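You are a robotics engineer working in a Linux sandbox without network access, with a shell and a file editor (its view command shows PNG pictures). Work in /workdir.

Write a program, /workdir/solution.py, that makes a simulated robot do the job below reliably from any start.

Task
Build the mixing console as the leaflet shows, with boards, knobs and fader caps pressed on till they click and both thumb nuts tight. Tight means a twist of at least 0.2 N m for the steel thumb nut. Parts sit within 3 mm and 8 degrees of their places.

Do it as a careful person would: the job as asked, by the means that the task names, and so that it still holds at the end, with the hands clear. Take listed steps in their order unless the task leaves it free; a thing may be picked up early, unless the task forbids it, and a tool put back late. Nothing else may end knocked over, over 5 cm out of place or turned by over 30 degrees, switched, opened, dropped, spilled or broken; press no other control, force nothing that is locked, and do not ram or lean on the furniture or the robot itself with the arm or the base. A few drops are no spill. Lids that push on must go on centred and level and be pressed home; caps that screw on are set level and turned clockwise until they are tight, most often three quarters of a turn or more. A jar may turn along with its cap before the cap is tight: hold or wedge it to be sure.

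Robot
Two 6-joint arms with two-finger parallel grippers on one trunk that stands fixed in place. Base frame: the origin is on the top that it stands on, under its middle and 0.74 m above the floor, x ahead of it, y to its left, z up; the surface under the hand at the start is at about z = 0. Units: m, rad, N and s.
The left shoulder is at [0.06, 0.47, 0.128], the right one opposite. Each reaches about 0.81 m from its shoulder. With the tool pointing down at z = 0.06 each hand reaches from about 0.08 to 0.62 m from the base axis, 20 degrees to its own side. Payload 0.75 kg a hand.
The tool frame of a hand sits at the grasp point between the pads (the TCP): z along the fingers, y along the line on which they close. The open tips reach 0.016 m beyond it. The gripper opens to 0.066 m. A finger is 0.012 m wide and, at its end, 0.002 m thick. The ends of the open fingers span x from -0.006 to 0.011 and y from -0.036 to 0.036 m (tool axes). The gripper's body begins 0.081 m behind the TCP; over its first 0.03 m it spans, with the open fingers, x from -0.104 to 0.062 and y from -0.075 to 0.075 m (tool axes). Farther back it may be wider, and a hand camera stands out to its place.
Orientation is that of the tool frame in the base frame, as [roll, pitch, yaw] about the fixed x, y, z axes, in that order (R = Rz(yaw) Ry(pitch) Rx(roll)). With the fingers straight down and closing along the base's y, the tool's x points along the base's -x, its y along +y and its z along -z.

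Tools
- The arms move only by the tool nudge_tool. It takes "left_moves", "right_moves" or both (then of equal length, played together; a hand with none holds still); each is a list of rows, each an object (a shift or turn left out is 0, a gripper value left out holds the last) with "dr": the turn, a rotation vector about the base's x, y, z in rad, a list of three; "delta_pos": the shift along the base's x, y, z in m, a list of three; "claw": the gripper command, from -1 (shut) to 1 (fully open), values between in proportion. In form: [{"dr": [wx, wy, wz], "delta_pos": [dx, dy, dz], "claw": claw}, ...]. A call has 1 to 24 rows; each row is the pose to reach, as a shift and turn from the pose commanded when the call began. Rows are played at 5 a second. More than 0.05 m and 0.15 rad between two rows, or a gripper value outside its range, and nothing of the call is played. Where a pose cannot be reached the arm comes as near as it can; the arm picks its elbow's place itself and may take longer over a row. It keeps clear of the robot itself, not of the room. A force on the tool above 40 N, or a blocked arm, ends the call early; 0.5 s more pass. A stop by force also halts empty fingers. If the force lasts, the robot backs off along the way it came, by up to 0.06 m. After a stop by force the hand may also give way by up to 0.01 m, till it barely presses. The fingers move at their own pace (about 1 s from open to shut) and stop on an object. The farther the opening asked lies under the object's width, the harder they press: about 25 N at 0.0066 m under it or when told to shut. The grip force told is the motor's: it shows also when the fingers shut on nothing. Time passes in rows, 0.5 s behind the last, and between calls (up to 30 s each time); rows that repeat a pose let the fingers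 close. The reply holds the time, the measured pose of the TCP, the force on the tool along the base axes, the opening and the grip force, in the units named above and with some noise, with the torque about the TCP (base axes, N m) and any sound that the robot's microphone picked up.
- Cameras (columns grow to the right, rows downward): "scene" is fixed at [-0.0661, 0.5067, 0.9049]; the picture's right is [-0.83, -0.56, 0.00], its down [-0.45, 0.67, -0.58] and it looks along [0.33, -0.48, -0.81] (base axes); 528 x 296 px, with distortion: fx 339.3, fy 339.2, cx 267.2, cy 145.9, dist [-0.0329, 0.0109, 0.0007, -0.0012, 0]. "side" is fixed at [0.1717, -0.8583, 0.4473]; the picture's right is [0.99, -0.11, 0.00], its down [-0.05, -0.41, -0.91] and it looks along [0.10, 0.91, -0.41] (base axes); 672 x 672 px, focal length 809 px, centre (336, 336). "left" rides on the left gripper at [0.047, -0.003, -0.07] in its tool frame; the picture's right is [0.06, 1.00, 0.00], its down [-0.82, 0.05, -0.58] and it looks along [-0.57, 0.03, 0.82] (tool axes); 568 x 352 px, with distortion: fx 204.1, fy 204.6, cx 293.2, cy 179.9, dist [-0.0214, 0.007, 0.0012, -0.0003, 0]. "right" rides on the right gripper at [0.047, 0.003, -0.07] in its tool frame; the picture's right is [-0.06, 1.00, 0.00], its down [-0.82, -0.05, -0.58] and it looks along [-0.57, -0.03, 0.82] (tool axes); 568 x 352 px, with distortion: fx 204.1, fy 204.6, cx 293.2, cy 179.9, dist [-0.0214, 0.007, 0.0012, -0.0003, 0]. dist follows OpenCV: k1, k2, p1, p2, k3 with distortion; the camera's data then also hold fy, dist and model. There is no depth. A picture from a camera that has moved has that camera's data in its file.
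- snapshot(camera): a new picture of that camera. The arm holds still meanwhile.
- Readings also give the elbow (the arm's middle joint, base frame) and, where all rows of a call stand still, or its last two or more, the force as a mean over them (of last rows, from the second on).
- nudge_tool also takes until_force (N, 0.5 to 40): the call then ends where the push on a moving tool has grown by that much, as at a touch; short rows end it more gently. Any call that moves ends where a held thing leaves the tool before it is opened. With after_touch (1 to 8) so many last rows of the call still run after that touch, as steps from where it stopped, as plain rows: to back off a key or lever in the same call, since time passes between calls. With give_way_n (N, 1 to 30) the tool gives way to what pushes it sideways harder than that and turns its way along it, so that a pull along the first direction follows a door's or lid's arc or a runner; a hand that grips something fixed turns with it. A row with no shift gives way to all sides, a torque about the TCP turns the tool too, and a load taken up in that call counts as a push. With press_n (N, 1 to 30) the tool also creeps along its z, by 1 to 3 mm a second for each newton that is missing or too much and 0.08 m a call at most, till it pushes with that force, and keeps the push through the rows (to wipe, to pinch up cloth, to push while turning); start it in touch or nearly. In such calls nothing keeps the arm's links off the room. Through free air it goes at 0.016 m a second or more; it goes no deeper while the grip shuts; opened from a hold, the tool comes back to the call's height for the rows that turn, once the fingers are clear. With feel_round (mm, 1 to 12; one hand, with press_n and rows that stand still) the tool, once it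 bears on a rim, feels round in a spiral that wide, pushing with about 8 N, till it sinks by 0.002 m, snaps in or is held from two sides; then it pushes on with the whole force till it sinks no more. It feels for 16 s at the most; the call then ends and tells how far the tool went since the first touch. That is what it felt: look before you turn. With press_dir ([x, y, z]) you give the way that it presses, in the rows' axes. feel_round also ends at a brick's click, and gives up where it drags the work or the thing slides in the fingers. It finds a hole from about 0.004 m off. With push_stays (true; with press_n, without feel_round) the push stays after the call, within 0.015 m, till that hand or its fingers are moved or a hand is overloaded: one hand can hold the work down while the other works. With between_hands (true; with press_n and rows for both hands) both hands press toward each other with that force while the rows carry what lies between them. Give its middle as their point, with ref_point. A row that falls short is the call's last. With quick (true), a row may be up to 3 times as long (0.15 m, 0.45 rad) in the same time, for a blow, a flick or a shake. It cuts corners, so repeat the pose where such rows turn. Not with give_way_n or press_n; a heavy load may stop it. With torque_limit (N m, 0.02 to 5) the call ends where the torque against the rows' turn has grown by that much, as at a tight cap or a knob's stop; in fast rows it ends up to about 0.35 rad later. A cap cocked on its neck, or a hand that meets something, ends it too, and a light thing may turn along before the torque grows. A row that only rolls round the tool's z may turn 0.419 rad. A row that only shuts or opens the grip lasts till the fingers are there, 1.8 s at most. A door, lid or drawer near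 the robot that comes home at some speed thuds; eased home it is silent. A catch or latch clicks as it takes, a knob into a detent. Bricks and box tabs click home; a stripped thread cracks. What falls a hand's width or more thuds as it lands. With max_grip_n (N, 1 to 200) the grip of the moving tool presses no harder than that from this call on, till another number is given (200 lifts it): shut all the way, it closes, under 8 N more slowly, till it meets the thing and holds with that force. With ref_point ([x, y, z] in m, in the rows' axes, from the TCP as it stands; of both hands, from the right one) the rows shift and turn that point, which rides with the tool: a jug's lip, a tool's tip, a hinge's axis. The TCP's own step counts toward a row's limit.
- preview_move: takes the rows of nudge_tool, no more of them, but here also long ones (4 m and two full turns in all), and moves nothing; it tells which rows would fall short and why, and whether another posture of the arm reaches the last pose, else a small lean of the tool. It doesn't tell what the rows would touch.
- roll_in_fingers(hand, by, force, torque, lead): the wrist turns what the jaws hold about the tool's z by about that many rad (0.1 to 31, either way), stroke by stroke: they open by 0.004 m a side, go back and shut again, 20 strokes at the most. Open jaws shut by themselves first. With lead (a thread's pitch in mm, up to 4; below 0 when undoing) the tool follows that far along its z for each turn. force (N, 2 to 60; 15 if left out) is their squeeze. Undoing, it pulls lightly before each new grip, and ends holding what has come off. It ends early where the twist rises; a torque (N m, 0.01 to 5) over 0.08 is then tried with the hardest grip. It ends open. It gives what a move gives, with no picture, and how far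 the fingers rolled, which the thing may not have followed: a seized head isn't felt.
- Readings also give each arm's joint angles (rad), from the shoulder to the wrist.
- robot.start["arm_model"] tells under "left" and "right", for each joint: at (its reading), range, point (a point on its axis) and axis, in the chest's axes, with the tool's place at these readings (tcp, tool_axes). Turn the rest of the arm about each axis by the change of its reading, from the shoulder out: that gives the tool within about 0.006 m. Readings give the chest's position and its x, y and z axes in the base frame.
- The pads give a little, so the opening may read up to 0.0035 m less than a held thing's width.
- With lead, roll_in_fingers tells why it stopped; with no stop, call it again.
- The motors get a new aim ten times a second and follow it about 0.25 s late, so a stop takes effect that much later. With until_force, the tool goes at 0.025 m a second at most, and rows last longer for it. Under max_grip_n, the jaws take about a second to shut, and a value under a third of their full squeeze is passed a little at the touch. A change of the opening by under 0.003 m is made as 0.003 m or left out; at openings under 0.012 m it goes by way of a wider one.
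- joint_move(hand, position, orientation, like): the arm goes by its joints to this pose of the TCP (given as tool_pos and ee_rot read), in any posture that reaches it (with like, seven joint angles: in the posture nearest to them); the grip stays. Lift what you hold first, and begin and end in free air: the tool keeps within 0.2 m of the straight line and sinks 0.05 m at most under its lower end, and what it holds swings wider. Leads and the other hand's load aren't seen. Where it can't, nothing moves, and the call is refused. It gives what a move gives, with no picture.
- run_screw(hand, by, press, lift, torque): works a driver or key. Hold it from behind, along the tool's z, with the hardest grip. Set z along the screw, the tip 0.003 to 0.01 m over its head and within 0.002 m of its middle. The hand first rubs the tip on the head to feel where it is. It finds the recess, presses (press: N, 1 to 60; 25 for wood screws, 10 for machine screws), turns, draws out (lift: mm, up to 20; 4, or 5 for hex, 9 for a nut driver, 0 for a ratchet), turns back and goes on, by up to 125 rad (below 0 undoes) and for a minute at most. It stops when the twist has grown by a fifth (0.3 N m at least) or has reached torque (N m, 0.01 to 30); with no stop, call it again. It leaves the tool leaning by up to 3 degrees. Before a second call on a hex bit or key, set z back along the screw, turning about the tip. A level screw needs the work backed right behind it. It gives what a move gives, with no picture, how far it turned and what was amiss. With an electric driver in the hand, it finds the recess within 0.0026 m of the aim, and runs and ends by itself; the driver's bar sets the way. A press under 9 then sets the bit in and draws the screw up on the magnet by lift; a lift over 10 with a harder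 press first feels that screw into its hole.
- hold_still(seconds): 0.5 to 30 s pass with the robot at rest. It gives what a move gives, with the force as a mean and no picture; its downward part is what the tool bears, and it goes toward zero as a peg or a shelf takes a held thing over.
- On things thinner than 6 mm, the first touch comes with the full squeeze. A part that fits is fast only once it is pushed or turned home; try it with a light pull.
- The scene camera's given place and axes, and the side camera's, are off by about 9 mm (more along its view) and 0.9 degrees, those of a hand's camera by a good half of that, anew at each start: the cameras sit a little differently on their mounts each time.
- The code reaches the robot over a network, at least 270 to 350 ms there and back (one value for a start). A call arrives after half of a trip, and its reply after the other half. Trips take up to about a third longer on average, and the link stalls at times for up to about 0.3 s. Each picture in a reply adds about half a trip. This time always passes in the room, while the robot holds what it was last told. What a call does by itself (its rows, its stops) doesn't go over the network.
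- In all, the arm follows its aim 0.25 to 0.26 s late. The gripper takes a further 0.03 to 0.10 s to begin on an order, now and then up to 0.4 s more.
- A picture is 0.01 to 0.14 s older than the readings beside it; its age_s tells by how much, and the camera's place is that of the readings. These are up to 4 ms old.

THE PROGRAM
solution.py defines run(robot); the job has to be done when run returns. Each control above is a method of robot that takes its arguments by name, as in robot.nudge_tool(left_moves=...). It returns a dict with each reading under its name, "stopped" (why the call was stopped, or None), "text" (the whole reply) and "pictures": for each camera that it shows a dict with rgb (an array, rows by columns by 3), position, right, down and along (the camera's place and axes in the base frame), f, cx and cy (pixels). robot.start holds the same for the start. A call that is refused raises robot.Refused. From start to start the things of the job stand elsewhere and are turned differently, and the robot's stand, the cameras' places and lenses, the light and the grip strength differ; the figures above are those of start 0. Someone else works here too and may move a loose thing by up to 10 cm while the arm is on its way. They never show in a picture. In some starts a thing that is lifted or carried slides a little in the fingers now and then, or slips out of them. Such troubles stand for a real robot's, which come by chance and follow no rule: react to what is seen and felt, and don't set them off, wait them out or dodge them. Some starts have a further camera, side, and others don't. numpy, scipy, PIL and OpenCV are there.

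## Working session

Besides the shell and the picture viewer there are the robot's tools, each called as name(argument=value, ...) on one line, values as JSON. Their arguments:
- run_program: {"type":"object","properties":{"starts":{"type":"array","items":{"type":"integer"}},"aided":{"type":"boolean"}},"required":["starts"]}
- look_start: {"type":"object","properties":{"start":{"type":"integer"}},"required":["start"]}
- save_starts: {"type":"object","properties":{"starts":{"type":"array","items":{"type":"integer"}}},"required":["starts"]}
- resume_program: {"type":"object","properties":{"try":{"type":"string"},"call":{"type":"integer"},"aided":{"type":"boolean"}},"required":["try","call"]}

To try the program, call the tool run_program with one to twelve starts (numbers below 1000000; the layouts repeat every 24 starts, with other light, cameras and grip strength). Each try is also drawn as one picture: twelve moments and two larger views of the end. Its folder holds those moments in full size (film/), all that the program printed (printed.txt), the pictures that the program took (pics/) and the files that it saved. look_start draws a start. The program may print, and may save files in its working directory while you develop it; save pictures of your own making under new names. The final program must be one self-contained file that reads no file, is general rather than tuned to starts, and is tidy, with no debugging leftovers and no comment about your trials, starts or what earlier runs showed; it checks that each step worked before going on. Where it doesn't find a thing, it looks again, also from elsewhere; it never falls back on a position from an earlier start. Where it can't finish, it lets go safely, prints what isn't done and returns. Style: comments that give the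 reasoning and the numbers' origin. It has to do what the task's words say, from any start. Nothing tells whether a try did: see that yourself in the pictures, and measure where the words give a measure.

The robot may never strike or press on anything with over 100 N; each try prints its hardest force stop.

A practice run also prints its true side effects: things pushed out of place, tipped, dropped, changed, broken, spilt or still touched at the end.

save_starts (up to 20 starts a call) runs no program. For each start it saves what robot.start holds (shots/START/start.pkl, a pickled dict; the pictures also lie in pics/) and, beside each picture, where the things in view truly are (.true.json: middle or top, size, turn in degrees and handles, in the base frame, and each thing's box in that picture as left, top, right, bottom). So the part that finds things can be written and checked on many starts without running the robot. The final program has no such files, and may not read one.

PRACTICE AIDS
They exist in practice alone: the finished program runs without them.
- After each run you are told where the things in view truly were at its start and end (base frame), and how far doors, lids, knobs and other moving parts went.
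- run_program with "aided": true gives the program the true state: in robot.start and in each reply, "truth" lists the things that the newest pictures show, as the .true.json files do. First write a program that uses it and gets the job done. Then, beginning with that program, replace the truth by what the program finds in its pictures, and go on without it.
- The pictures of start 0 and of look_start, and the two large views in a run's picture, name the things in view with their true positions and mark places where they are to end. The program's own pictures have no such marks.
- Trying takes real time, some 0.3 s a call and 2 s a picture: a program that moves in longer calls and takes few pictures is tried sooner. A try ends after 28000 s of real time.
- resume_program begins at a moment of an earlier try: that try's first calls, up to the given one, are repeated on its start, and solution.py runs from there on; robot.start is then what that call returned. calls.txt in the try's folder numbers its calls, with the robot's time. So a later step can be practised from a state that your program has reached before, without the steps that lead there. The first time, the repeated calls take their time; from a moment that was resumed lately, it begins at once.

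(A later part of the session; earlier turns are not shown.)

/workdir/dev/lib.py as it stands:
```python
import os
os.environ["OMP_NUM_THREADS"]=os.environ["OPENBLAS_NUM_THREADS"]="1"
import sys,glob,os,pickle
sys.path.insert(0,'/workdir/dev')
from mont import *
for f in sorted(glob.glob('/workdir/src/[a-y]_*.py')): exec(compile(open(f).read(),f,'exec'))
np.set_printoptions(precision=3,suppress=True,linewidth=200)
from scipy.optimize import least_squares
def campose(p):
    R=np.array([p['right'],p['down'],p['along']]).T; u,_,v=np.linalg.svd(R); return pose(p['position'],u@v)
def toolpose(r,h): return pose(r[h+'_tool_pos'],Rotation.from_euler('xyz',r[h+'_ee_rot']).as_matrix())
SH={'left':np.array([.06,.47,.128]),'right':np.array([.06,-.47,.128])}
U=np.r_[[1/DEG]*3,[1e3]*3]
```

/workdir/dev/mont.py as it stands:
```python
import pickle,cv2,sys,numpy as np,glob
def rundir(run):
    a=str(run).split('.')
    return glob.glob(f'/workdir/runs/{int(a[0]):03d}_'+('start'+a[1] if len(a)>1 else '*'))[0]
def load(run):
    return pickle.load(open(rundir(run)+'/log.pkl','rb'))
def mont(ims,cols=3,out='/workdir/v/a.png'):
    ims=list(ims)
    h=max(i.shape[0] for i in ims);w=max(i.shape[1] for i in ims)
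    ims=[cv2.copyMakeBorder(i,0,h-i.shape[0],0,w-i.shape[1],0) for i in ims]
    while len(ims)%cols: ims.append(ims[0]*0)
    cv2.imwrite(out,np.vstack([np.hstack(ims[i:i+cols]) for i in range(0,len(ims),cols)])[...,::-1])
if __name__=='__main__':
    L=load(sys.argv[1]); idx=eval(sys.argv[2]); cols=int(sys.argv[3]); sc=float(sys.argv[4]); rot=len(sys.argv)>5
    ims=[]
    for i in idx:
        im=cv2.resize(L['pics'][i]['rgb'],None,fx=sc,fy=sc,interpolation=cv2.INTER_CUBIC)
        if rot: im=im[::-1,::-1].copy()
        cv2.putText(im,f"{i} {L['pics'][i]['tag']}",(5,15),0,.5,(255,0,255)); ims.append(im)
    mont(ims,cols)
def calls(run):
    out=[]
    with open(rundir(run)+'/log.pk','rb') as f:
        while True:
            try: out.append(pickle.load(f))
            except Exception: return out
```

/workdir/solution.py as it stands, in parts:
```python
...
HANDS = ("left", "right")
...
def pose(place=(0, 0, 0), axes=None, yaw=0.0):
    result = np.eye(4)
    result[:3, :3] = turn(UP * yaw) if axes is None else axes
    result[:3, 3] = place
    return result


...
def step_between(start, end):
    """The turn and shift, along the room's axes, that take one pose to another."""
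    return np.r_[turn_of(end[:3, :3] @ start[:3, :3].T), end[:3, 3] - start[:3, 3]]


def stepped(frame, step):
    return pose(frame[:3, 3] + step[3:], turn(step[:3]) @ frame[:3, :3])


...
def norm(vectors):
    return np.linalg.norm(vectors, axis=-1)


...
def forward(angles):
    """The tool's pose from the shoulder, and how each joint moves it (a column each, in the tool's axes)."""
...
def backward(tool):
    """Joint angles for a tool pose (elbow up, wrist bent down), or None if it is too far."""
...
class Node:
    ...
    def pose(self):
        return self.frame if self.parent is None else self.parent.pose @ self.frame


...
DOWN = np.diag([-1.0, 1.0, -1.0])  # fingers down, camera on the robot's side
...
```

View /workdir/v/a.png

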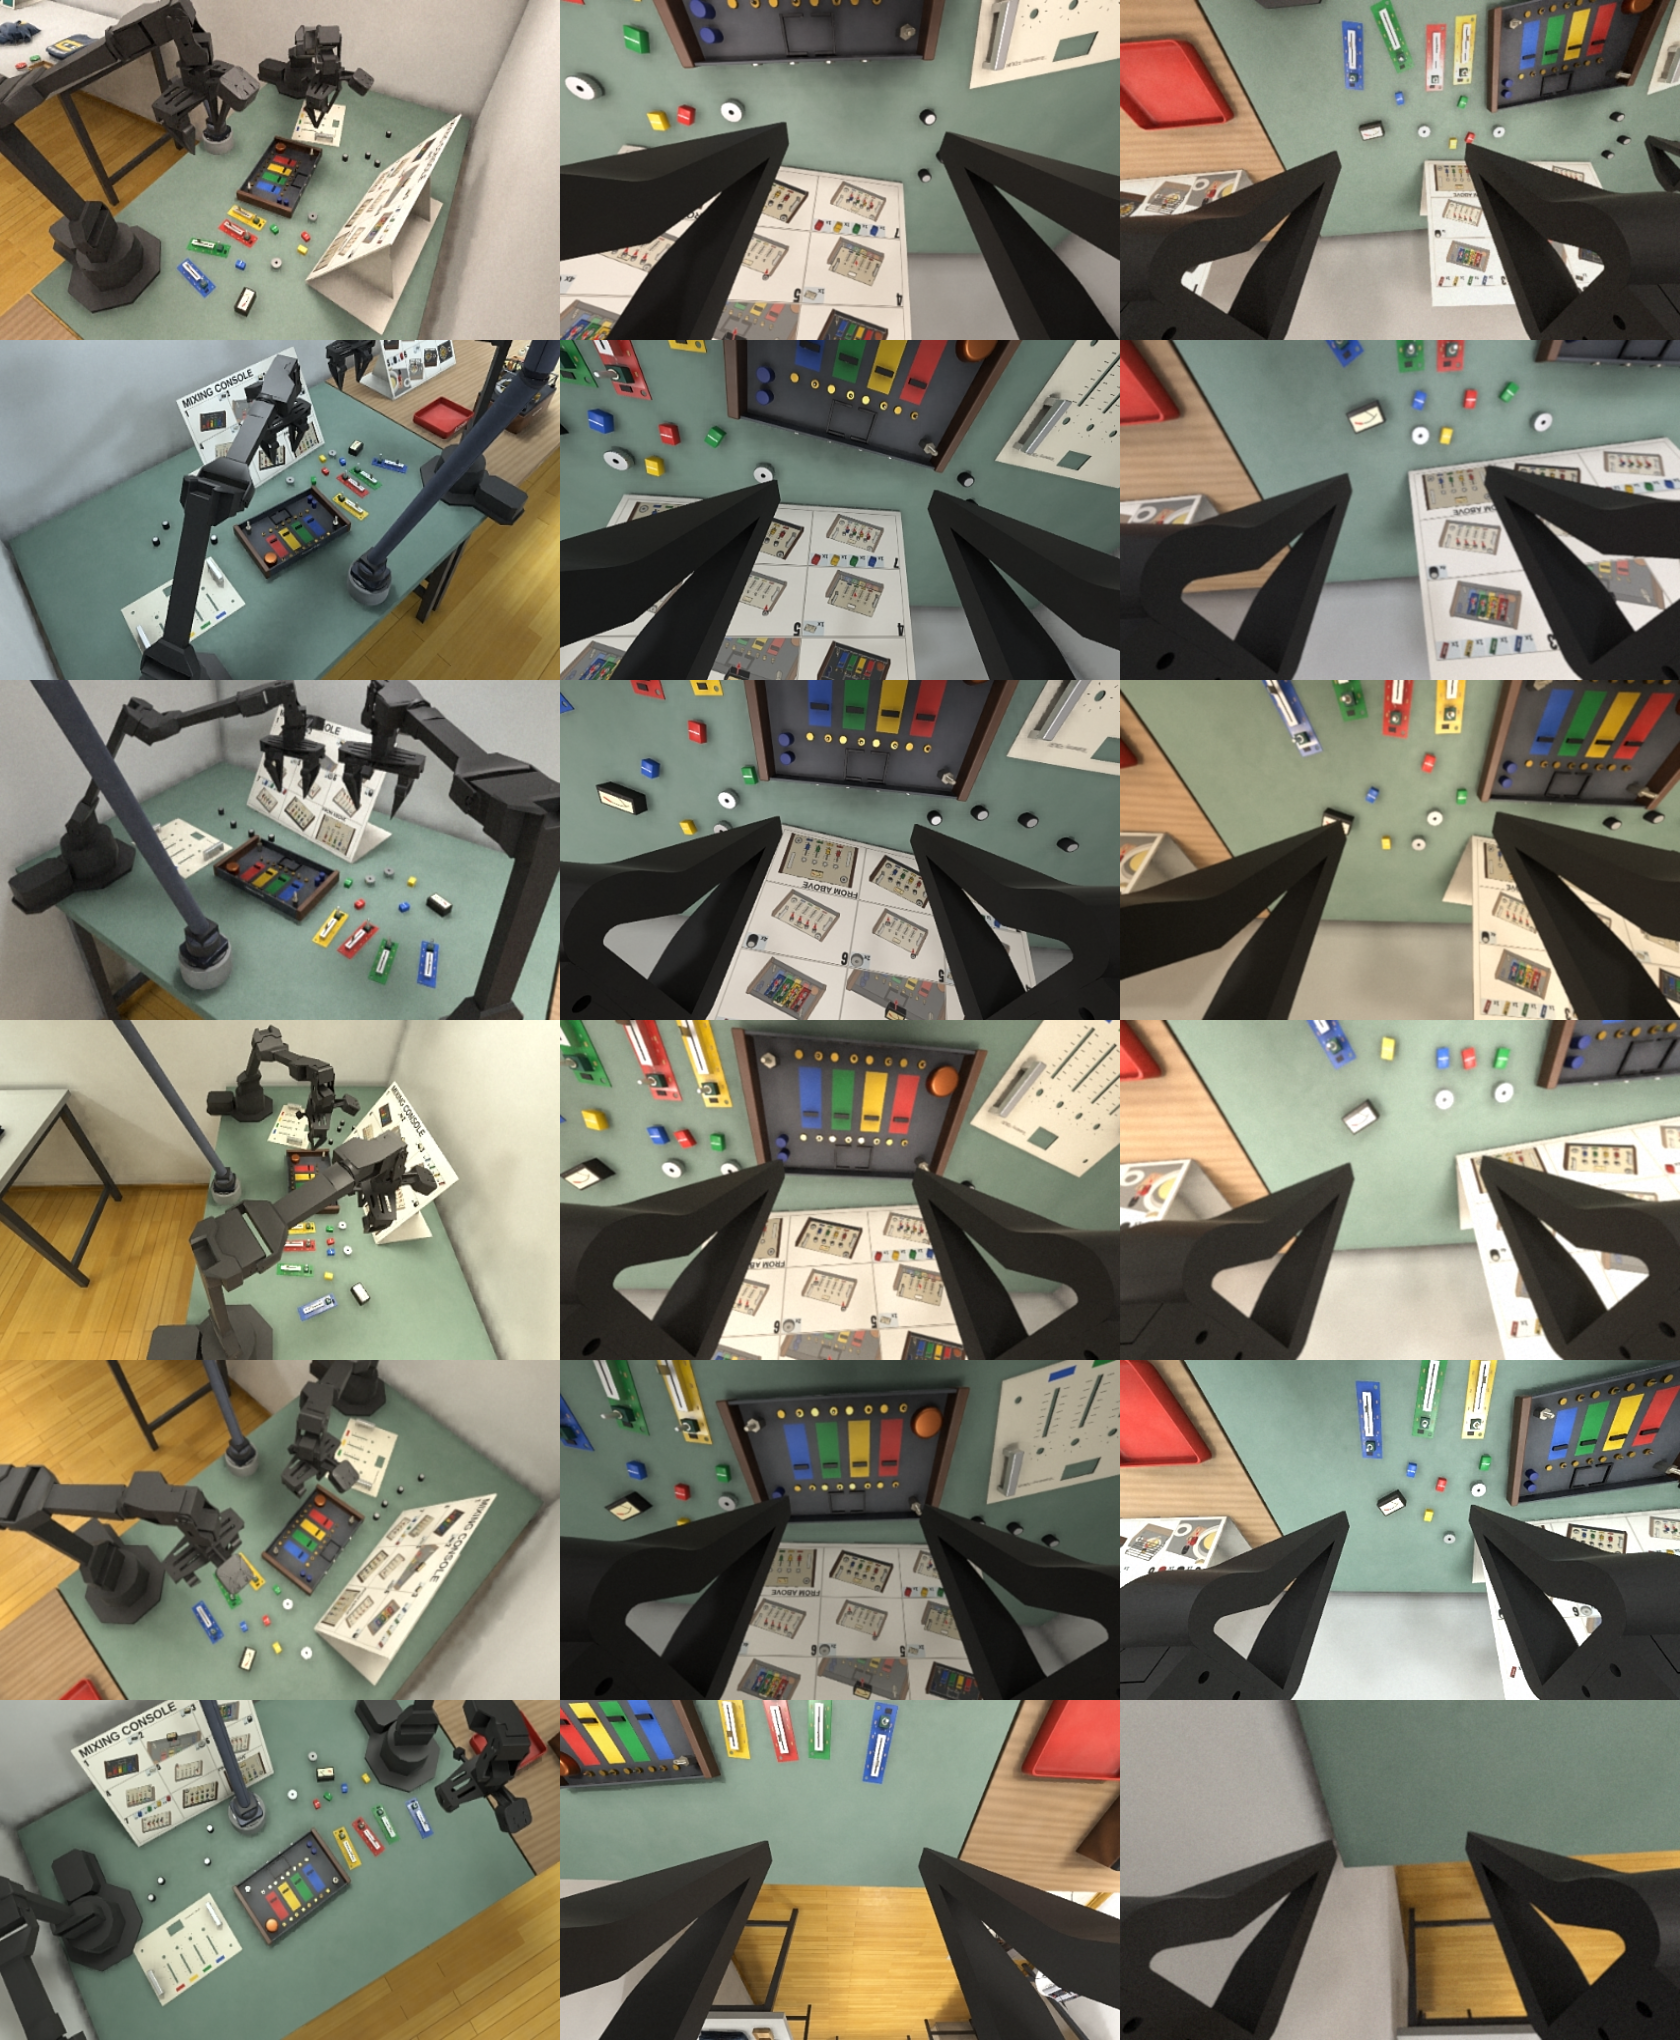

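```bash
cd /workdir && cat > dev/e5.py <<'E'
SHO={'left':np.array([.06,.47,.128]),'right':np.array([.06,-.47,.128])}
class A:
    def __init__(s,robot,h):
        s.r,s.h=robot,h; s.take(robot.start); s.aim=pose(s.T[:3,3]+[0,0,.005],DOWN); s.log=[]
    def take(s,r):
        s.T=pose(r[s.h+'_tool_pos']-SHO[s.h],Rotation.from_euler('xyz',r[s.h+'_ee_rot']).as_matrix()); s.q=backward(s.T); s.rep=r
    def rows(s,Ts):
        out=[]
        for T in Ts:
            st=step_between(s.aim,T); out.append({'dr':st[:3].tolist(),'delta_pos':st[3:].tolist()})
        s.aim=Ts[-1]; return out
    def line(s,T,pace=.03):
        st=step_between(s.aim,T); n=max(1,int(np.ceil(max(norm(st[3:])/pace,norm(st[:3])/.13))))
        return [stepped(s.aim,st*k/n) for k in range(1,n+1)]
def both(robot,arms,Ts,tag,claw=None,**k):
    n=max(len(t) for t in Ts); Ts=[t+t[-1:]*(n-len(t)) for t in Ts]
    mv={a.h+'_moves':a.rows(t) for a,t in zip(arms,Ts)}
    if claw is not None:
        for m in mv.values(): m[0]['claw']=claw
    r=robot.nudge_tool(**mv,**k)
    for a in arms: a.take(r); a.log.append((tag,backward(a.aim),a.q,r))
    if r['stopped']: print(tag,r['stopped'])
    return r
def run(robot):
    arms=[A(robot,h) for h in HANDS]; t0=time.time()
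    P=[pose(np.array([.25,.2,.15])-SHO['left'],DOWN),pose(np.array([.27,-.01,.13])-SHO['right'],DOWN)]
    P[0][1,3]+=.06
    both(robot,arms[:1],[arms[0].line(P[0])],'go'); both(robot,arms,[a.line(p) for a,p in zip(arms,P)],'go')
    q0=[backward(a.aim) for a in arms]; S=np.array([4,20,10,5,6,4])*1e-3
    ramp=np.r_[np.arange(0,2.5,.25),np.arange(2.5,-2.5,-.2),np.arange(-2.5,2.5,.2)]
    for x in ramp: both(robot,arms,[[forward(q+x*S)] for q in q0],'ramp')
    print('ramp',len(ramp),time.time()-t0); t0=time.time()
    rng=np.random.default_rng(0); W=np.array([0,0,0,1,1,1])
    for i in range(50):
        x=rng.uniform(-2.2,2.2,6); both(robot,arms,[[forward(q+x*S*W)] for q in q0],'wrist')
    for i in range(40):
        x=rng.uniform(-2.2,2.2,6); both(robot,arms,[a.line(forward(q+x*S))[:2]+[forward(q+x*S)] for a,q in zip(arms,q0)],'all')
    print('rand',time.time()-t0); t0=time.time()
    for i in range(8):
        x=rng.uniform(-2,2,6)*.005
        both(robot,arms,[a.line(forward(q+x)) for a,q in zip(arms,q0)],'pre')
        amp=np.repeat(np.linspace(1.8,.3,11)*(-1)**np.arange(11),2)
        both(robot,arms,[[forward(q+x+k*S*[1,1,-1,1,1,1]) for k in np.r_[amp,0,0]] for q in q0],'dither')
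    print('dither',time.time()-t0)
    pickle.dump([a.log for a in arms],open('fr.pk','wb'))
E
cat src/[a-y]_*.py dev/dbg.py dev/e5.py > solution.py
```

```text
(no output)
```

run_program(starts=[1,4,5,9])

```text
start 1: the program crashed; ended at 6 s after 2 calls; force stops 0; side effects: none; picture: runs/009_start1/film.png
truly, at the start (base frame, m): console case middle [0.259, -0.019, 0.024], turned -83.0 degrees; needle meter middle [0.38, -0.384, 0.011], turned -82.0 degrees; faceplate middle [0.242, 0.285, 0.014], turned -73.0 degrees; red channel board middle [0.258, -0.247, 0.016], turned -93.0 degrees; yellow channel board middle [0.25, -0.195, 0.016], turned -90.0 degrees; green channel board middle [0.219, -0.318, 0.016], turned -72.0 degrees; blue channel board middle [0.243, -0.394, 0.016], turned -101.0 degrees; steel thumb nut middle [0.409, -0.11, 0.007], turned -105.0 degrees; steel thumb nut middle [0.393, -0.273, 0.007], turned -86.0 degrees; red fader cap middle [0.419, -0.172, 0.007], turned -112.0 degrees; console knob middle [0.457, 0.193, 0.009], turned -114.0 degrees; yellow fader cap middle [0.429, -0.209, 0.007], turned -93.0 degrees; console knob middle [0.484, 0.331, 0.009], turned -55.0 degrees; green fader cap middle [0.338, -0.193, 0.007], turned -110.0 degrees; console knob middle [0.397, 0.147, 0.009], turned -60.0 degrees; blue fader cap middle [0.319, -0.318, 0.007], turned -83.0 degrees
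truly, at the end (base frame, m): console case middle [0.259, -0.019, 0.024], turned -83.0 degrees; needle meter middle [0.38, -0.384, 0.011], turned -82.0 degrees; faceplate middle [0.242, 0.285, 0.014], turned -73.0 degrees; red channel board middle [0.258, -0.247, 0.016], turned -93.0 degrees; yellow channel board middle [0.25, -0.195, 0.016], turned -90.0 degrees; green channel board middle [0.219, -0.318, 0.016], turned -72.0 degrees; blue channel board middle [0.243, -0.394, 0.016], turned -101.0 degrees; steel thumb nut middle [0.409, -0.11, 0.007], turned -105.0 degrees; steel thumb nut middle [0.393, -0.273, 0.007], turned -86.0 degrees; red fader cap middle [0.419, -0.172, 0.007], turned -112.0 degrees; console knob middle [0.457, 0.193, 0.009], turned -114.0 degrees; yellow fader cap middle [0.429, -0.209, 0.007], turned -93.0 degrees; console knob middle [0.484, 0.331, 0.009], turned -55.0 degrees; green fader cap middle [0.338, -0.193, 0.007], turned -110.0 degrees; console knob middle [0.397, 0.147, 0.009], turned -60.0 degrees; blue fader cap middle [0.319, -0.318, 0.007], turned -83.0 degrees
Traceback (most recent call last):
  File "solution.py", line 997, in run
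    for x in ramp: both(robot,arms,[[forward(q+x*S)] for q in q0],'ramp')
                   ~~~~^^^^^^^^^^^^^^^^^^^^^^^^^^^^^^^^^^^^^^^^^^^^^^^^^^
  File "solution.py", line 983, in both
    mv={a.h+'_moves':a.rows(t) for a,t in zip(arms,Ts)}
                     ~~~~~~^^^
  File "solution.py", line 976, in rows
    st=step_between(s.aim,T); out.append({'dr':st[:3].tolist(),'delta_pos':st[3:].tolist()})
  File "solution.py", line 59, in step_between
    return np.r_[turn_of(end[:3, :3] @ start[:3, :3].T), end[:3, 3] - start[:3, 3]]
                         ~~~^^^^^^^^
TypeError: tuple indices must be integers or slices, not tuple

start 4: the program crashed; ended at 5 s after 2 calls; force stops 0; side effects: none; picture: runs/009_start4/film.png
truly, at the start (base frame, m): console case middle [0.295, 0.036, 0.024], turned -93.0 degrees; needle meter middle [0.435, -0.332, 0.011], turned -75.0 degrees; faceplate middle [0.267, 0.367, 0.014], turned -93.0 degrees; red channel board middle [0.256, -0.206, 0.016], turned -83.0 degrees; yellow channel board middle [0.243, -0.141, 0.016], turned -88.0 degrees; green channel board middle [0.253, -0.282, 0.016], turned -90.0 degrees; blue channel board middle [0.147, -0.364, 0.016], turned -91.0 degrees; steel thumb nut middle [0.43, -0.047, 0.007], turned -98.0 degrees; steel thumb nut middle [0.435, -0.159, 0.007], turned -72.0 degrees; red fader cap middle [0.419, -0.116, 0.007], turned -95.0 degrees; console knob middle [0.445, 0.205, 0.009], turned -57.0 degrees; yellow fader cap middle [0.376, -0.263, 0.007], turned -123.0 degrees; console knob middle [0.535, 0.333, 0.009], turned -84.0 degrees; green fader cap middle [0.349, -0.135, 0.007], turned -82.0 degrees; console knob middle [0.458, 0.306, 0.009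], turned -91.0 degrees; blue fader cap middle [0.355, -0.227, 0.007], turned -84.0 degrees
truly, at the end (base frame, m): console case middle [0.295, 0.036, 0.024], turned -93.0 degrees; needle meter middle [0.435, -0.332, 0.011], turned -75.0 degrees; faceplate middle [0.267, 0.367, 0.014], turned -93.0 degrees; red channel board middle [0.256, -0.206, 0.016], turned -83.0 degrees; yellow channel board middle [0.243, -0.141, 0.016], turned -88.0 degrees; green channel board middle [0.253, -0.282, 0.016], turned -90.0 degrees; blue channel board middle [0.147, -0.364, 0.016], turned -91.0 degrees; steel thumb nut middle [0.43, -0.047, 0.007], turned -98.0 degrees; steel thumb nut middle [0.435, -0.159, 0.007], turned -72.0 degrees; red fader cap middle [0.419, -0.116, 0.007], turned -95.0 degrees; console knob middle [0.445, 0.205, 0.009], turned -57.0 degrees; yellow fader cap middle [0.376, -0.263, 0.007], turned -123.0 degrees; console knob middle [0.535, 0.333, 0.009], turned -84.0 degrees; green fader cap middle [0.349, -0.135, 0.007], turned -82.0 degrees; console knob middle [0.458, 0.306, 0.009], turned -91.0 degrees; blue fader cap middle [0.355, -0.227, 0.007], turned -84.0 degrees
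Traceback (most recent call last):
  File "solution.py", line 997, in run
    for x in ramp: both(robot,arms,[[forward(q+x*S)] for q in q0],'ramp')
                   ~~~~^^^^^^^^^^^^^^^^^^^^^^^^^^^^^^^^^^^^^^^^^^^^^^^^^^
  File "solution.py", line 983, in both
    mv={a.h+'_moves':a.rows(t) for a,t in zip(arms,Ts)}
                     ~~~~~~^^^
  File "solution.py", line 976, in rows
    st=step_between(s.aim,T); out.append({'dr':st[:3].tolist(),'delta_pos':st[3:].tolist()})
  File "solution.py", line 59, in step_between
    return np.r_[turn_of(end[:3, :3] @ start[:3, :3].T), end[:3, 3] - start[:3, 3]]
                         ~~~^^^^^^^^
TypeError: tuple indices must be integers or slices, not tuple

start 5: the program crashed; ended at 5 s after 2 calls; force stops 0; side effects: none; picture: runs/009_start5/film.png
truly, at the start (base frame, m): console case middle [0.29, 0.045, 0.024], turned -92.0 degrees; needle meter middle [0.419, -0.321, 0.011], turned -112.0 degrees; faceplate middle [0.252, 0.343, 0.014], turned -95.0 degrees; red channel board middle [0.234, -0.212, 0.016], turned -97.0 degrees; yellow channel board middle [0.229, -0.148, 0.016], turned -88.0 degrees; green channel board middle [0.215, -0.278, 0.016], turned -81.0 degrees; blue channel board middle [0.259, -0.354, 0.016], turned -75.0 degrees; steel thumb nut middle [0.408, -0.154, 0.007], turned -89.0 degrees; steel thumb nut middle [0.463, -0.179, 0.007], turned -66.0 degrees; red fader cap middle [0.321, -0.17, 0.007], turned -107.0 degrees; console knob middle [0.413, 0.151, 0.009], turned -89.0 degrees; yellow fader cap middle [0.464, -0.24, 0.007], turned -89.0 degrees; console knob middle [0.439, 0.366, 0.009], turned -78.0 degrees; green fader cap middle [0.371, -0.114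, 0.007], turned -87.0 degrees; console knob middle [0.399, 0.212, 0.009], turned -85.0 degrees; blue fader cap middle [0.371, -0.257, 0.007], turned -121.0 degrees
truly, at the end (base frame, m): console case middle [0.29, 0.045, 0.024], turned -92.0 degrees; needle meter middle [0.419, -0.321, 0.011], turned -112.0 degrees; faceplate middle [0.252, 0.343, 0.014], turned -95.0 degrees; red channel board middle [0.234, -0.212, 0.016], turned -97.0 degrees; yellow channel board middle [0.229, -0.148, 0.016], turned -88.0 degrees; green channel board middle [0.215, -0.278, 0.016], turned -81.0 degrees; blue channel board middle [0.259, -0.354, 0.016], turned -75.0 degrees; steel thumb nut middle [0.408, -0.154, 0.007], turned -89.0 degrees; steel thumb nut middle [0.463, -0.179, 0.007], turned -66.0 degrees; red fader cap middle [0.321, -0.17, 0.007], turned -107.0 degrees; console knob middle [0.413, 0.151, 0.009], turned -89.0 degrees; yellow fader cap middle [0.464, -0.24, 0.007], turned -89.0 degrees; console knob middle [0.439, 0.366, 0.009], turned -78.0 degrees; green fader cap middle [0.371, -0.114, 0.007], turned -87.0 degrees; console knob middle [0.399, 0.212, 0.009], turned -85.0 degrees; blue fader cap middle [0.371, -0.257, 0.007], turned -121.0 degrees
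Traceback (most recent call last):
  File "solution.py", line 997, in run
    for x in ramp: both(robot,arms,[[forward(q+x*S)] for q in q0],'ramp')
                   ~~~~^^^^^^^^^^^^^^^^^^^^^^^^^^^^^^^^^^^^^^^^^^^^^^^^^^
  File "solution.py", line 983, in both
    mv={a.h+'_moves':a.rows(t) for a,t in zip(arms,Ts)}
                     ~~~~~~^^^
  File "solution.py", line 976, in rows
    st=step_between(s.aim,T); out.append({'dr':st[:3].tolist(),'delta_pos':st[3:].tolist()})
  File "solution.py", line 59, in step_between
    return np.r_[turn_of(end[:3, :3] @ start[:3, :3].T), end[:3, 3] - start[:3, 3]]
                         ~~~^^^^^^^^
TypeError: tuple indices must be integers or slices, not tuple

start 9: the program crashed; ended at 6 s after 2 calls; force stops 0; side effects: none; picture: runs/009_start9/film.png
truly, at the start (base frame, m): console case middle [0.299, 0.042, 0.024], turned -90.0 degrees; needle meter middle [0.405, -0.349, 0.011], turned -63.0 degrees; faceplate middle [0.255, 0.344, 0.014], turned -108.0 degrees; red channel board middle [0.239, -0.199, 0.016], turned -90.0 degrees; yellow channel board middle [0.244, -0.14, 0.016], turned -87.0 degrees; green channel board middle [0.228, -0.273, 0.016], turned -95.0 degrees; blue channel board middle [0.284, -0.375, 0.016], turned -70.0 degrees; steel thumb nut middle [0.387, -0.139, 0.007], turned -98.0 degrees; steel thumb nut middle [0.39, -0.223, 0.007], turned -112.0 degrees; red fader cap middle [0.342, -0.191, 0.007], turned -76.0 degrees; console knob middle [0.399, 0.238, 0.009], turned -105.0 degrees; yellow fader cap middle [0.323, -0.296, 0.007], turned -105.0 degrees; green fader cap middle [0.345, -0.148, 0.007], turned -98.0 degrees; console knob middle [0.444, 0.312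, 0.009], turned -89.0 degrees; blue fader cap middle [0.339, -0.226, 0.007], turned -88.0 degrees; console knob middle [0.464, 0.351, 0.009], turned -111.0 degrees
truly, at the end (base frame, m): console case middle [0.299, 0.042, 0.024], turned -90.0 degrees; needle meter middle [0.405, -0.349, 0.011], turned -63.0 degrees; faceplate middle [0.255, 0.344, 0.014], turned -108.0 degrees; red channel board middle [0.239, -0.199, 0.016], turned -90.0 degrees; yellow channel board middle [0.244, -0.14, 0.016], turned -87.0 degrees; green channel board middle [0.228, -0.273, 0.016], turned -95.0 degrees; blue channel board middle [0.284, -0.375, 0.016], turned -70.0 degrees; steel thumb nut middle [0.387, -0.139, 0.007], turned -98.0 degrees; steel thumb nut middle [0.39, -0.223, 0.007], turned -112.0 degrees; red fader cap middle [0.342, -0.191, 0.007], turned -76.0 degrees; console knob middle [0.399, 0.238, 0.009], turned -105.0 degrees; yellow fader cap middle [0.323, -0.296, 0.007], turned -105.0 degrees; console knob middle [0.51, 0.316, 0.009], turned -67.0 degrees; green fader cap middle [0.345, -0.148, 0.007], turned -98.0 degrees; console knob middle [0.444, 0.312, 0.009], turned -89.0 degrees; blue fader cap middle [0.339, -0.226, 0.007], turned -88.0 degrees
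Traceback (most recent call last):
  File "solution.py", line 997, in run
    for x in ramp: both(robot,arms,[[forward(q+x*S)] for q in q0],'ramp')
                   ~~~~^^^^^^^^^^^^^^^^^^^^^^^^^^^^^^^^^^^^^^^^^^^^^^^^^^
  File "solution.py", line 983, in both
    mv={a.h+'_moves':a.rows(t) for a,t in zip(arms,Ts)}
                     ~~~~~~^^^
  File "solution.py", line 976, in rows
    st=step_between(s.aim,T); out.append({'dr':st[:3].tolist(),'delta_pos':st[3:].tolist()})
  File "solution.py", line 59, in step_between
    return np.r_[turn_of(end[:3, :3] @ start[:3, :3].T), end[:3, 3] - start[:3, 3]]
                         ~~~^^^^^^^^
TypeError: tuple indices must be integers or slices, not tuple
```

```bash
cd /workdir && sed -i 's/forward(/FK(/g; 1i FK=lambda q: forward(q)[0]' dev/e5.py && cat > dev/mock0.py <<'E'
# minimal mock: only checks that a motion experiment runs
import sys,runpy,os
from lib import *
class R:
    class Refused(Exception): pass
    def __init__(s):
        s.start=pickle.load(open('/workdir/shots/1/start.pkl','rb')); s.T={h:toolpose(s.start,h) for h in HANDS}
    def nudge_tool(s,**k):
        r=dict(s.start); r['stopped']=None; r['pictures']={}
        for h in HANDS:
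            if h+'_moves' in k:
                m=k[h+'_moves']; assert 1<=len(m)<=24,len(m); Ts=[s.T[h]]+[stepped(s.T[h],np.r_[x['dr'],x['delta_pos']]) for x in m]
                for a,b in zip(Ts,Ts[1:]):
                    st=step_between(a,b); assert norm(st[3:])<=.05 and norm(st[:3])<=.42,st
                s.T[h]=Ts[-1]
            r[h+'_tool_pos']=s.T[h][:3,3]; r[h+'_ee_rot']=Rotation.from_matrix(s.T[h][:3,:3]).as_euler('xyz')
        return r
os.makedirs('/tmp/m_start1',exist_ok=True); os.chdir('/tmp/m_start1'); runpy.run_path('/workdir/solution.py')['run'](R()); print('ok')
E
cat src/[a-y]_*.py dev/dbg.py dev/e5.py > solution.py; python3 dev/mock0.py
```

```text
ramp 60 0.0536799430847168
rand 0.10003447532653809
dither 0.10869026184082031
ok
```

run_program(starts=[1,9], aided=true)

```text
start 1: the program ran to its end; ended at 230 s after 168 calls; force stops 0; side effects: none; picture: runs/010_start1/film.png
truly, at the start (base frame, m): console case middle [0.259, -0.019, 0.024], turned -83.0 degrees; needle meter middle [0.38, -0.384, 0.011], turned -82.0 degrees; faceplate middle [0.242, 0.285, 0.014], turned -73.0 degrees; red channel board middle [0.258, -0.247, 0.016], turned -93.0 degrees; yellow channel board middle [0.25, -0.195, 0.016], turned -90.0 degrees; green channel board middle [0.219, -0.318, 0.016], turned -72.0 degrees; blue channel board middle [0.243, -0.394, 0.016], turned -101.0 degrees; steel thumb nut middle [0.409, -0.11, 0.007], turned -105.0 degrees; steel thumb nut middle [0.393, -0.273, 0.007], turned -86.0 degrees; red fader cap middle [0.419, -0.172, 0.007], turned -112.0 degrees; console knob middle [0.457, 0.193, 0.009], turned -114.0 degrees; yellow fader cap middle [0.429, -0.209, 0.007], turned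 -93.0 degrees; console knob middle [0.484, 0.331, 0.009], turned -55.0 degrees; green fader cap middle [0.338, -0.193, 0.007], turned -110.0 degrees; console knob middle [0.397, 0.147, 0.009], turned -60.0 degrees; blue fader cap middle [0.319, -0.318, 0.007], turned -83.0 degrees
truly, at the end (base frame, m): console case middle [0.259, -0.019, 0.024], turned -83.0 degrees; needle meter middle [0.38, -0.384, 0.011], turned -82.0 degrees; faceplate middle [0.242, 0.285, 0.014], turned -73.0 degrees; red channel board middle [0.258, -0.247, 0.016], turned -93.0 degrees; yellow channel board middle [0.25, -0.195, 0.016], turned -90.0 degrees; green channel board middle [0.219, -0.318, 0.016], turned -72.0 degrees; blue channel board middle [0.243, -0.394, 0.016], turned -101.0 degrees; steel thumb nut middle [0.409, -0.11, 0.007], turned -105.0 degrees; steel thumb nut middle [0.393, -0.273, 0.007], turned -86.0 degrees; red fader cap middle [0.419, -0.172, 0.007], turned -112.0 degrees; console knob middle [0.457, 0.193, 0.009], turned -114.0 degrees; yellow fader cap middle [0.429, -0.209, 0.007], turned -93.0 degrees; console knob middle [0.484, 0.331, 0.009], turned -55.0 degrees; green fader cap middle [0.338, -0.193, 0.007], turned -110.0 degrees; console knob middle [0.397, 0.147, 0.009], turned -60.0 degrees; blue fader cap middle [0.319, -0.318, 0.007], turned -83.0 degrees
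ramp 60 59.59044528007507
rand 85.79134106636047
dither 42.29926943778992

start 9: the program ran to its end; ended at 230 s after 168 calls; force stops 0; side effects: none; picture: runs/010_start9/film.png
truly, at the start (base frame, m): console case middle [0.299, 0.042, 0.024], turned -90.0 degrees; needle meter middle [0.405, -0.349, 0.011], turned -63.0 degrees; faceplate middle [0.255, 0.344, 0.014], turned -108.0 degrees; red channel board middle [0.239, -0.199, 0.016], turned -90.0 degrees; yellow channel board middle [0.244, -0.14, 0.016], turned -87.0 degrees; green channel board middle [0.228, -0.273, 0.016], turned -95.0 degrees; blue channel board middle [0.284, -0.375, 0.016], turned -70.0 degrees; steel thumb nut middle [0.387, -0.139, 0.007], turned -98.0 degrees; steel thumb nut middle [0.39, -0.223, 0.007], turned -112.0 degrees; red fader cap middle [0.342, -0.191, 0.007], turned -76.0 degrees; console knob middle [0.399, 0.238, 0.009], turned -105.0 degrees; yellow fader cap middle [0.323, -0.296, 0.007], turned -105.0 degrees; green fader cap middle [0.345, -0.148, 0.007], turned -98.0 degrees; console knob middle [0.444, 0.312, 0.009], turned -89.0 degrees; blue fader cap middle [0.339, -0.226, 0.007], turned -88.0 degrees; console knob middle [0.464, 0.351, 0.009], turned -111.0 degrees
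truly, at the end (base frame, m): console case middle [0.299, 0.042, 0.024], turned -90.0 degrees; needle meter middle [0.405, -0.349, 0.011], turned -63.0 degrees; faceplate middle [0.255, 0.344, 0.014], turned -108.0 degrees; red channel board middle [0.239, -0.199, 0.016], turned -90.0 degrees; yellow channel board middle [0.244, -0.14, 0.016], turned -87.0 degrees; green channel board middle [0.228, -0.273, 0.016], turned -95.0 degrees; blue channel board middle [0.284, -0.375, 0.016], turned -70.0 degrees; steel thumb nut middle [0.387, -0.139, 0.007], turned -98.0 degrees; steel thumb nut middle [0.39, -0.223, 0.007], turned -112.0 degrees; red fader cap middle [0.342, -0.191, 0.007], turned -76.0 degrees; console knob middle [0.399, 0.238, 0.009], turned -105.0 degrees; yellow fader cap middle [0.323, -0.296, 0.007], turned -105.0 degrees; console knob middle [0.51, 0.316, 0.009], turned -67.0 degrees; green fader cap middle [0.345, -0.148, 0.007], turned -98.0 degrees; console knob middle [0.444, 0.312, 0.009], turned -89.0 degrees; blue fader cap middle [0.339, -0.226, 0.007], turned -88.0 degrees
ramp 60 60.41295886039734
rand 88.61823225021362
dither 43.127389907836914
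```

```bash
cd /workdir && cat > dev/plot.py <<'E'
import numpy as np,cv2
COL=[(200,0,0),(0,140,0),(0,0,220),(200,120,0),(150,0,150),(0,150,150),(0,0,0)]
def plot(series,title='',w=320,h=240,lines=True):
    im=np.full((h,w,3),255,np.uint8); X=np.concatenate([np.asarray(s[0],float) for s in series]); Y=np.concatenate([np.asarray(s[1],float) for s in series])
    x0,x1,y0,y1=np.nanmin(X),np.nanmax(X)+1e-9,np.nanmin(Y),np.nanmax(Y)+1e-9
    P=lambda x,y:(int(30+(x-x0)/(x1-x0)*(w-36)),int(h-16-(y-y0)/(y1-y0)*(h-32)))
    def ticks(a,b):
        st=10**np.floor(np.log10((b-a)/3)); st*=[1,2,5,10][int(np.searchsorted([6,12,28],(b-a)/st))]; return np.arange(np.ceil(a/st),np.floor(b/st)+1)*st
    for t in ticks(x0,x1): cv2.line(im,P(t,y0),P(t,y1),(225,225,225)); cv2.putText(im,f'{t:g}',(P(t,y0)[0]-8,h-3),0,.35,(0,0,0))
    for t in ticks(y0,y1): cv2.line(im,P(x0,t),P(x1,t),(225,225,225)); cv2.putText(im,f'{t:.3g}',(0,P(x0,t)[1]+3),0,.35,(0,0,0))
    for s,c in zip(series,COL*5):
        pts=[P(x,y) for x,y in zip(s[0],s[1]) if np.isfinite(x+y)]
        if lines and pts: cv2.polylines(im,[np.array(pts)],False,c,1,cv2.LINE_AA)
        for p in pts: cv2.circle(im,p,2,c,-1)
    cv2.putText(im,title,(35,12),0,.42,(0,0,0)); return im
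E
cat > dev/fr2.py <<'E'
from lib import *
from plot import *
ims=[]
for run in ('10.1','10.9'):
  for L in pickle.load(open(rundir(run)+'/fr.pk','rb')):
    g=lambda tag,i:np.array([l[i] for l in L if l[0]==tag])
    q0=g('go',1)[-1]; print(q0)
    for j in range(6):
        ims.append(plot([((g(t,1)-q0)[:,j]*1e3,(g(t,2)-q0)[:,j]*1e3) for t in ('ramp','dither')],f'{run} j{j}'))
    C=np.array([l[1] for l in L]);Q=np.array([l[2] for l in L]); tag=np.array([l[0] for l in L])[1:]
    for j in range(6):
        ims.append(plot([((C[1:]-Q[:-1])[tag==t,j]*1e3,(Q[1:]-Q[:-1])[tag==t,j]*1e3) for t in ('ramp','wrist','all')],f'move vs aim-q',lines=False))
mont(ims,6)
E
python3 dev/fr2.py
```

```text
[-0.835 -0.212  2.066  0.     1.288 -0.835]
[1.143 0.546 1.103 0.    1.492 1.143]
[-0.835 -0.212  2.066  0.     1.288 -0.835]
[1.143 0.546 1.103 0.    1.492 1.143]
```

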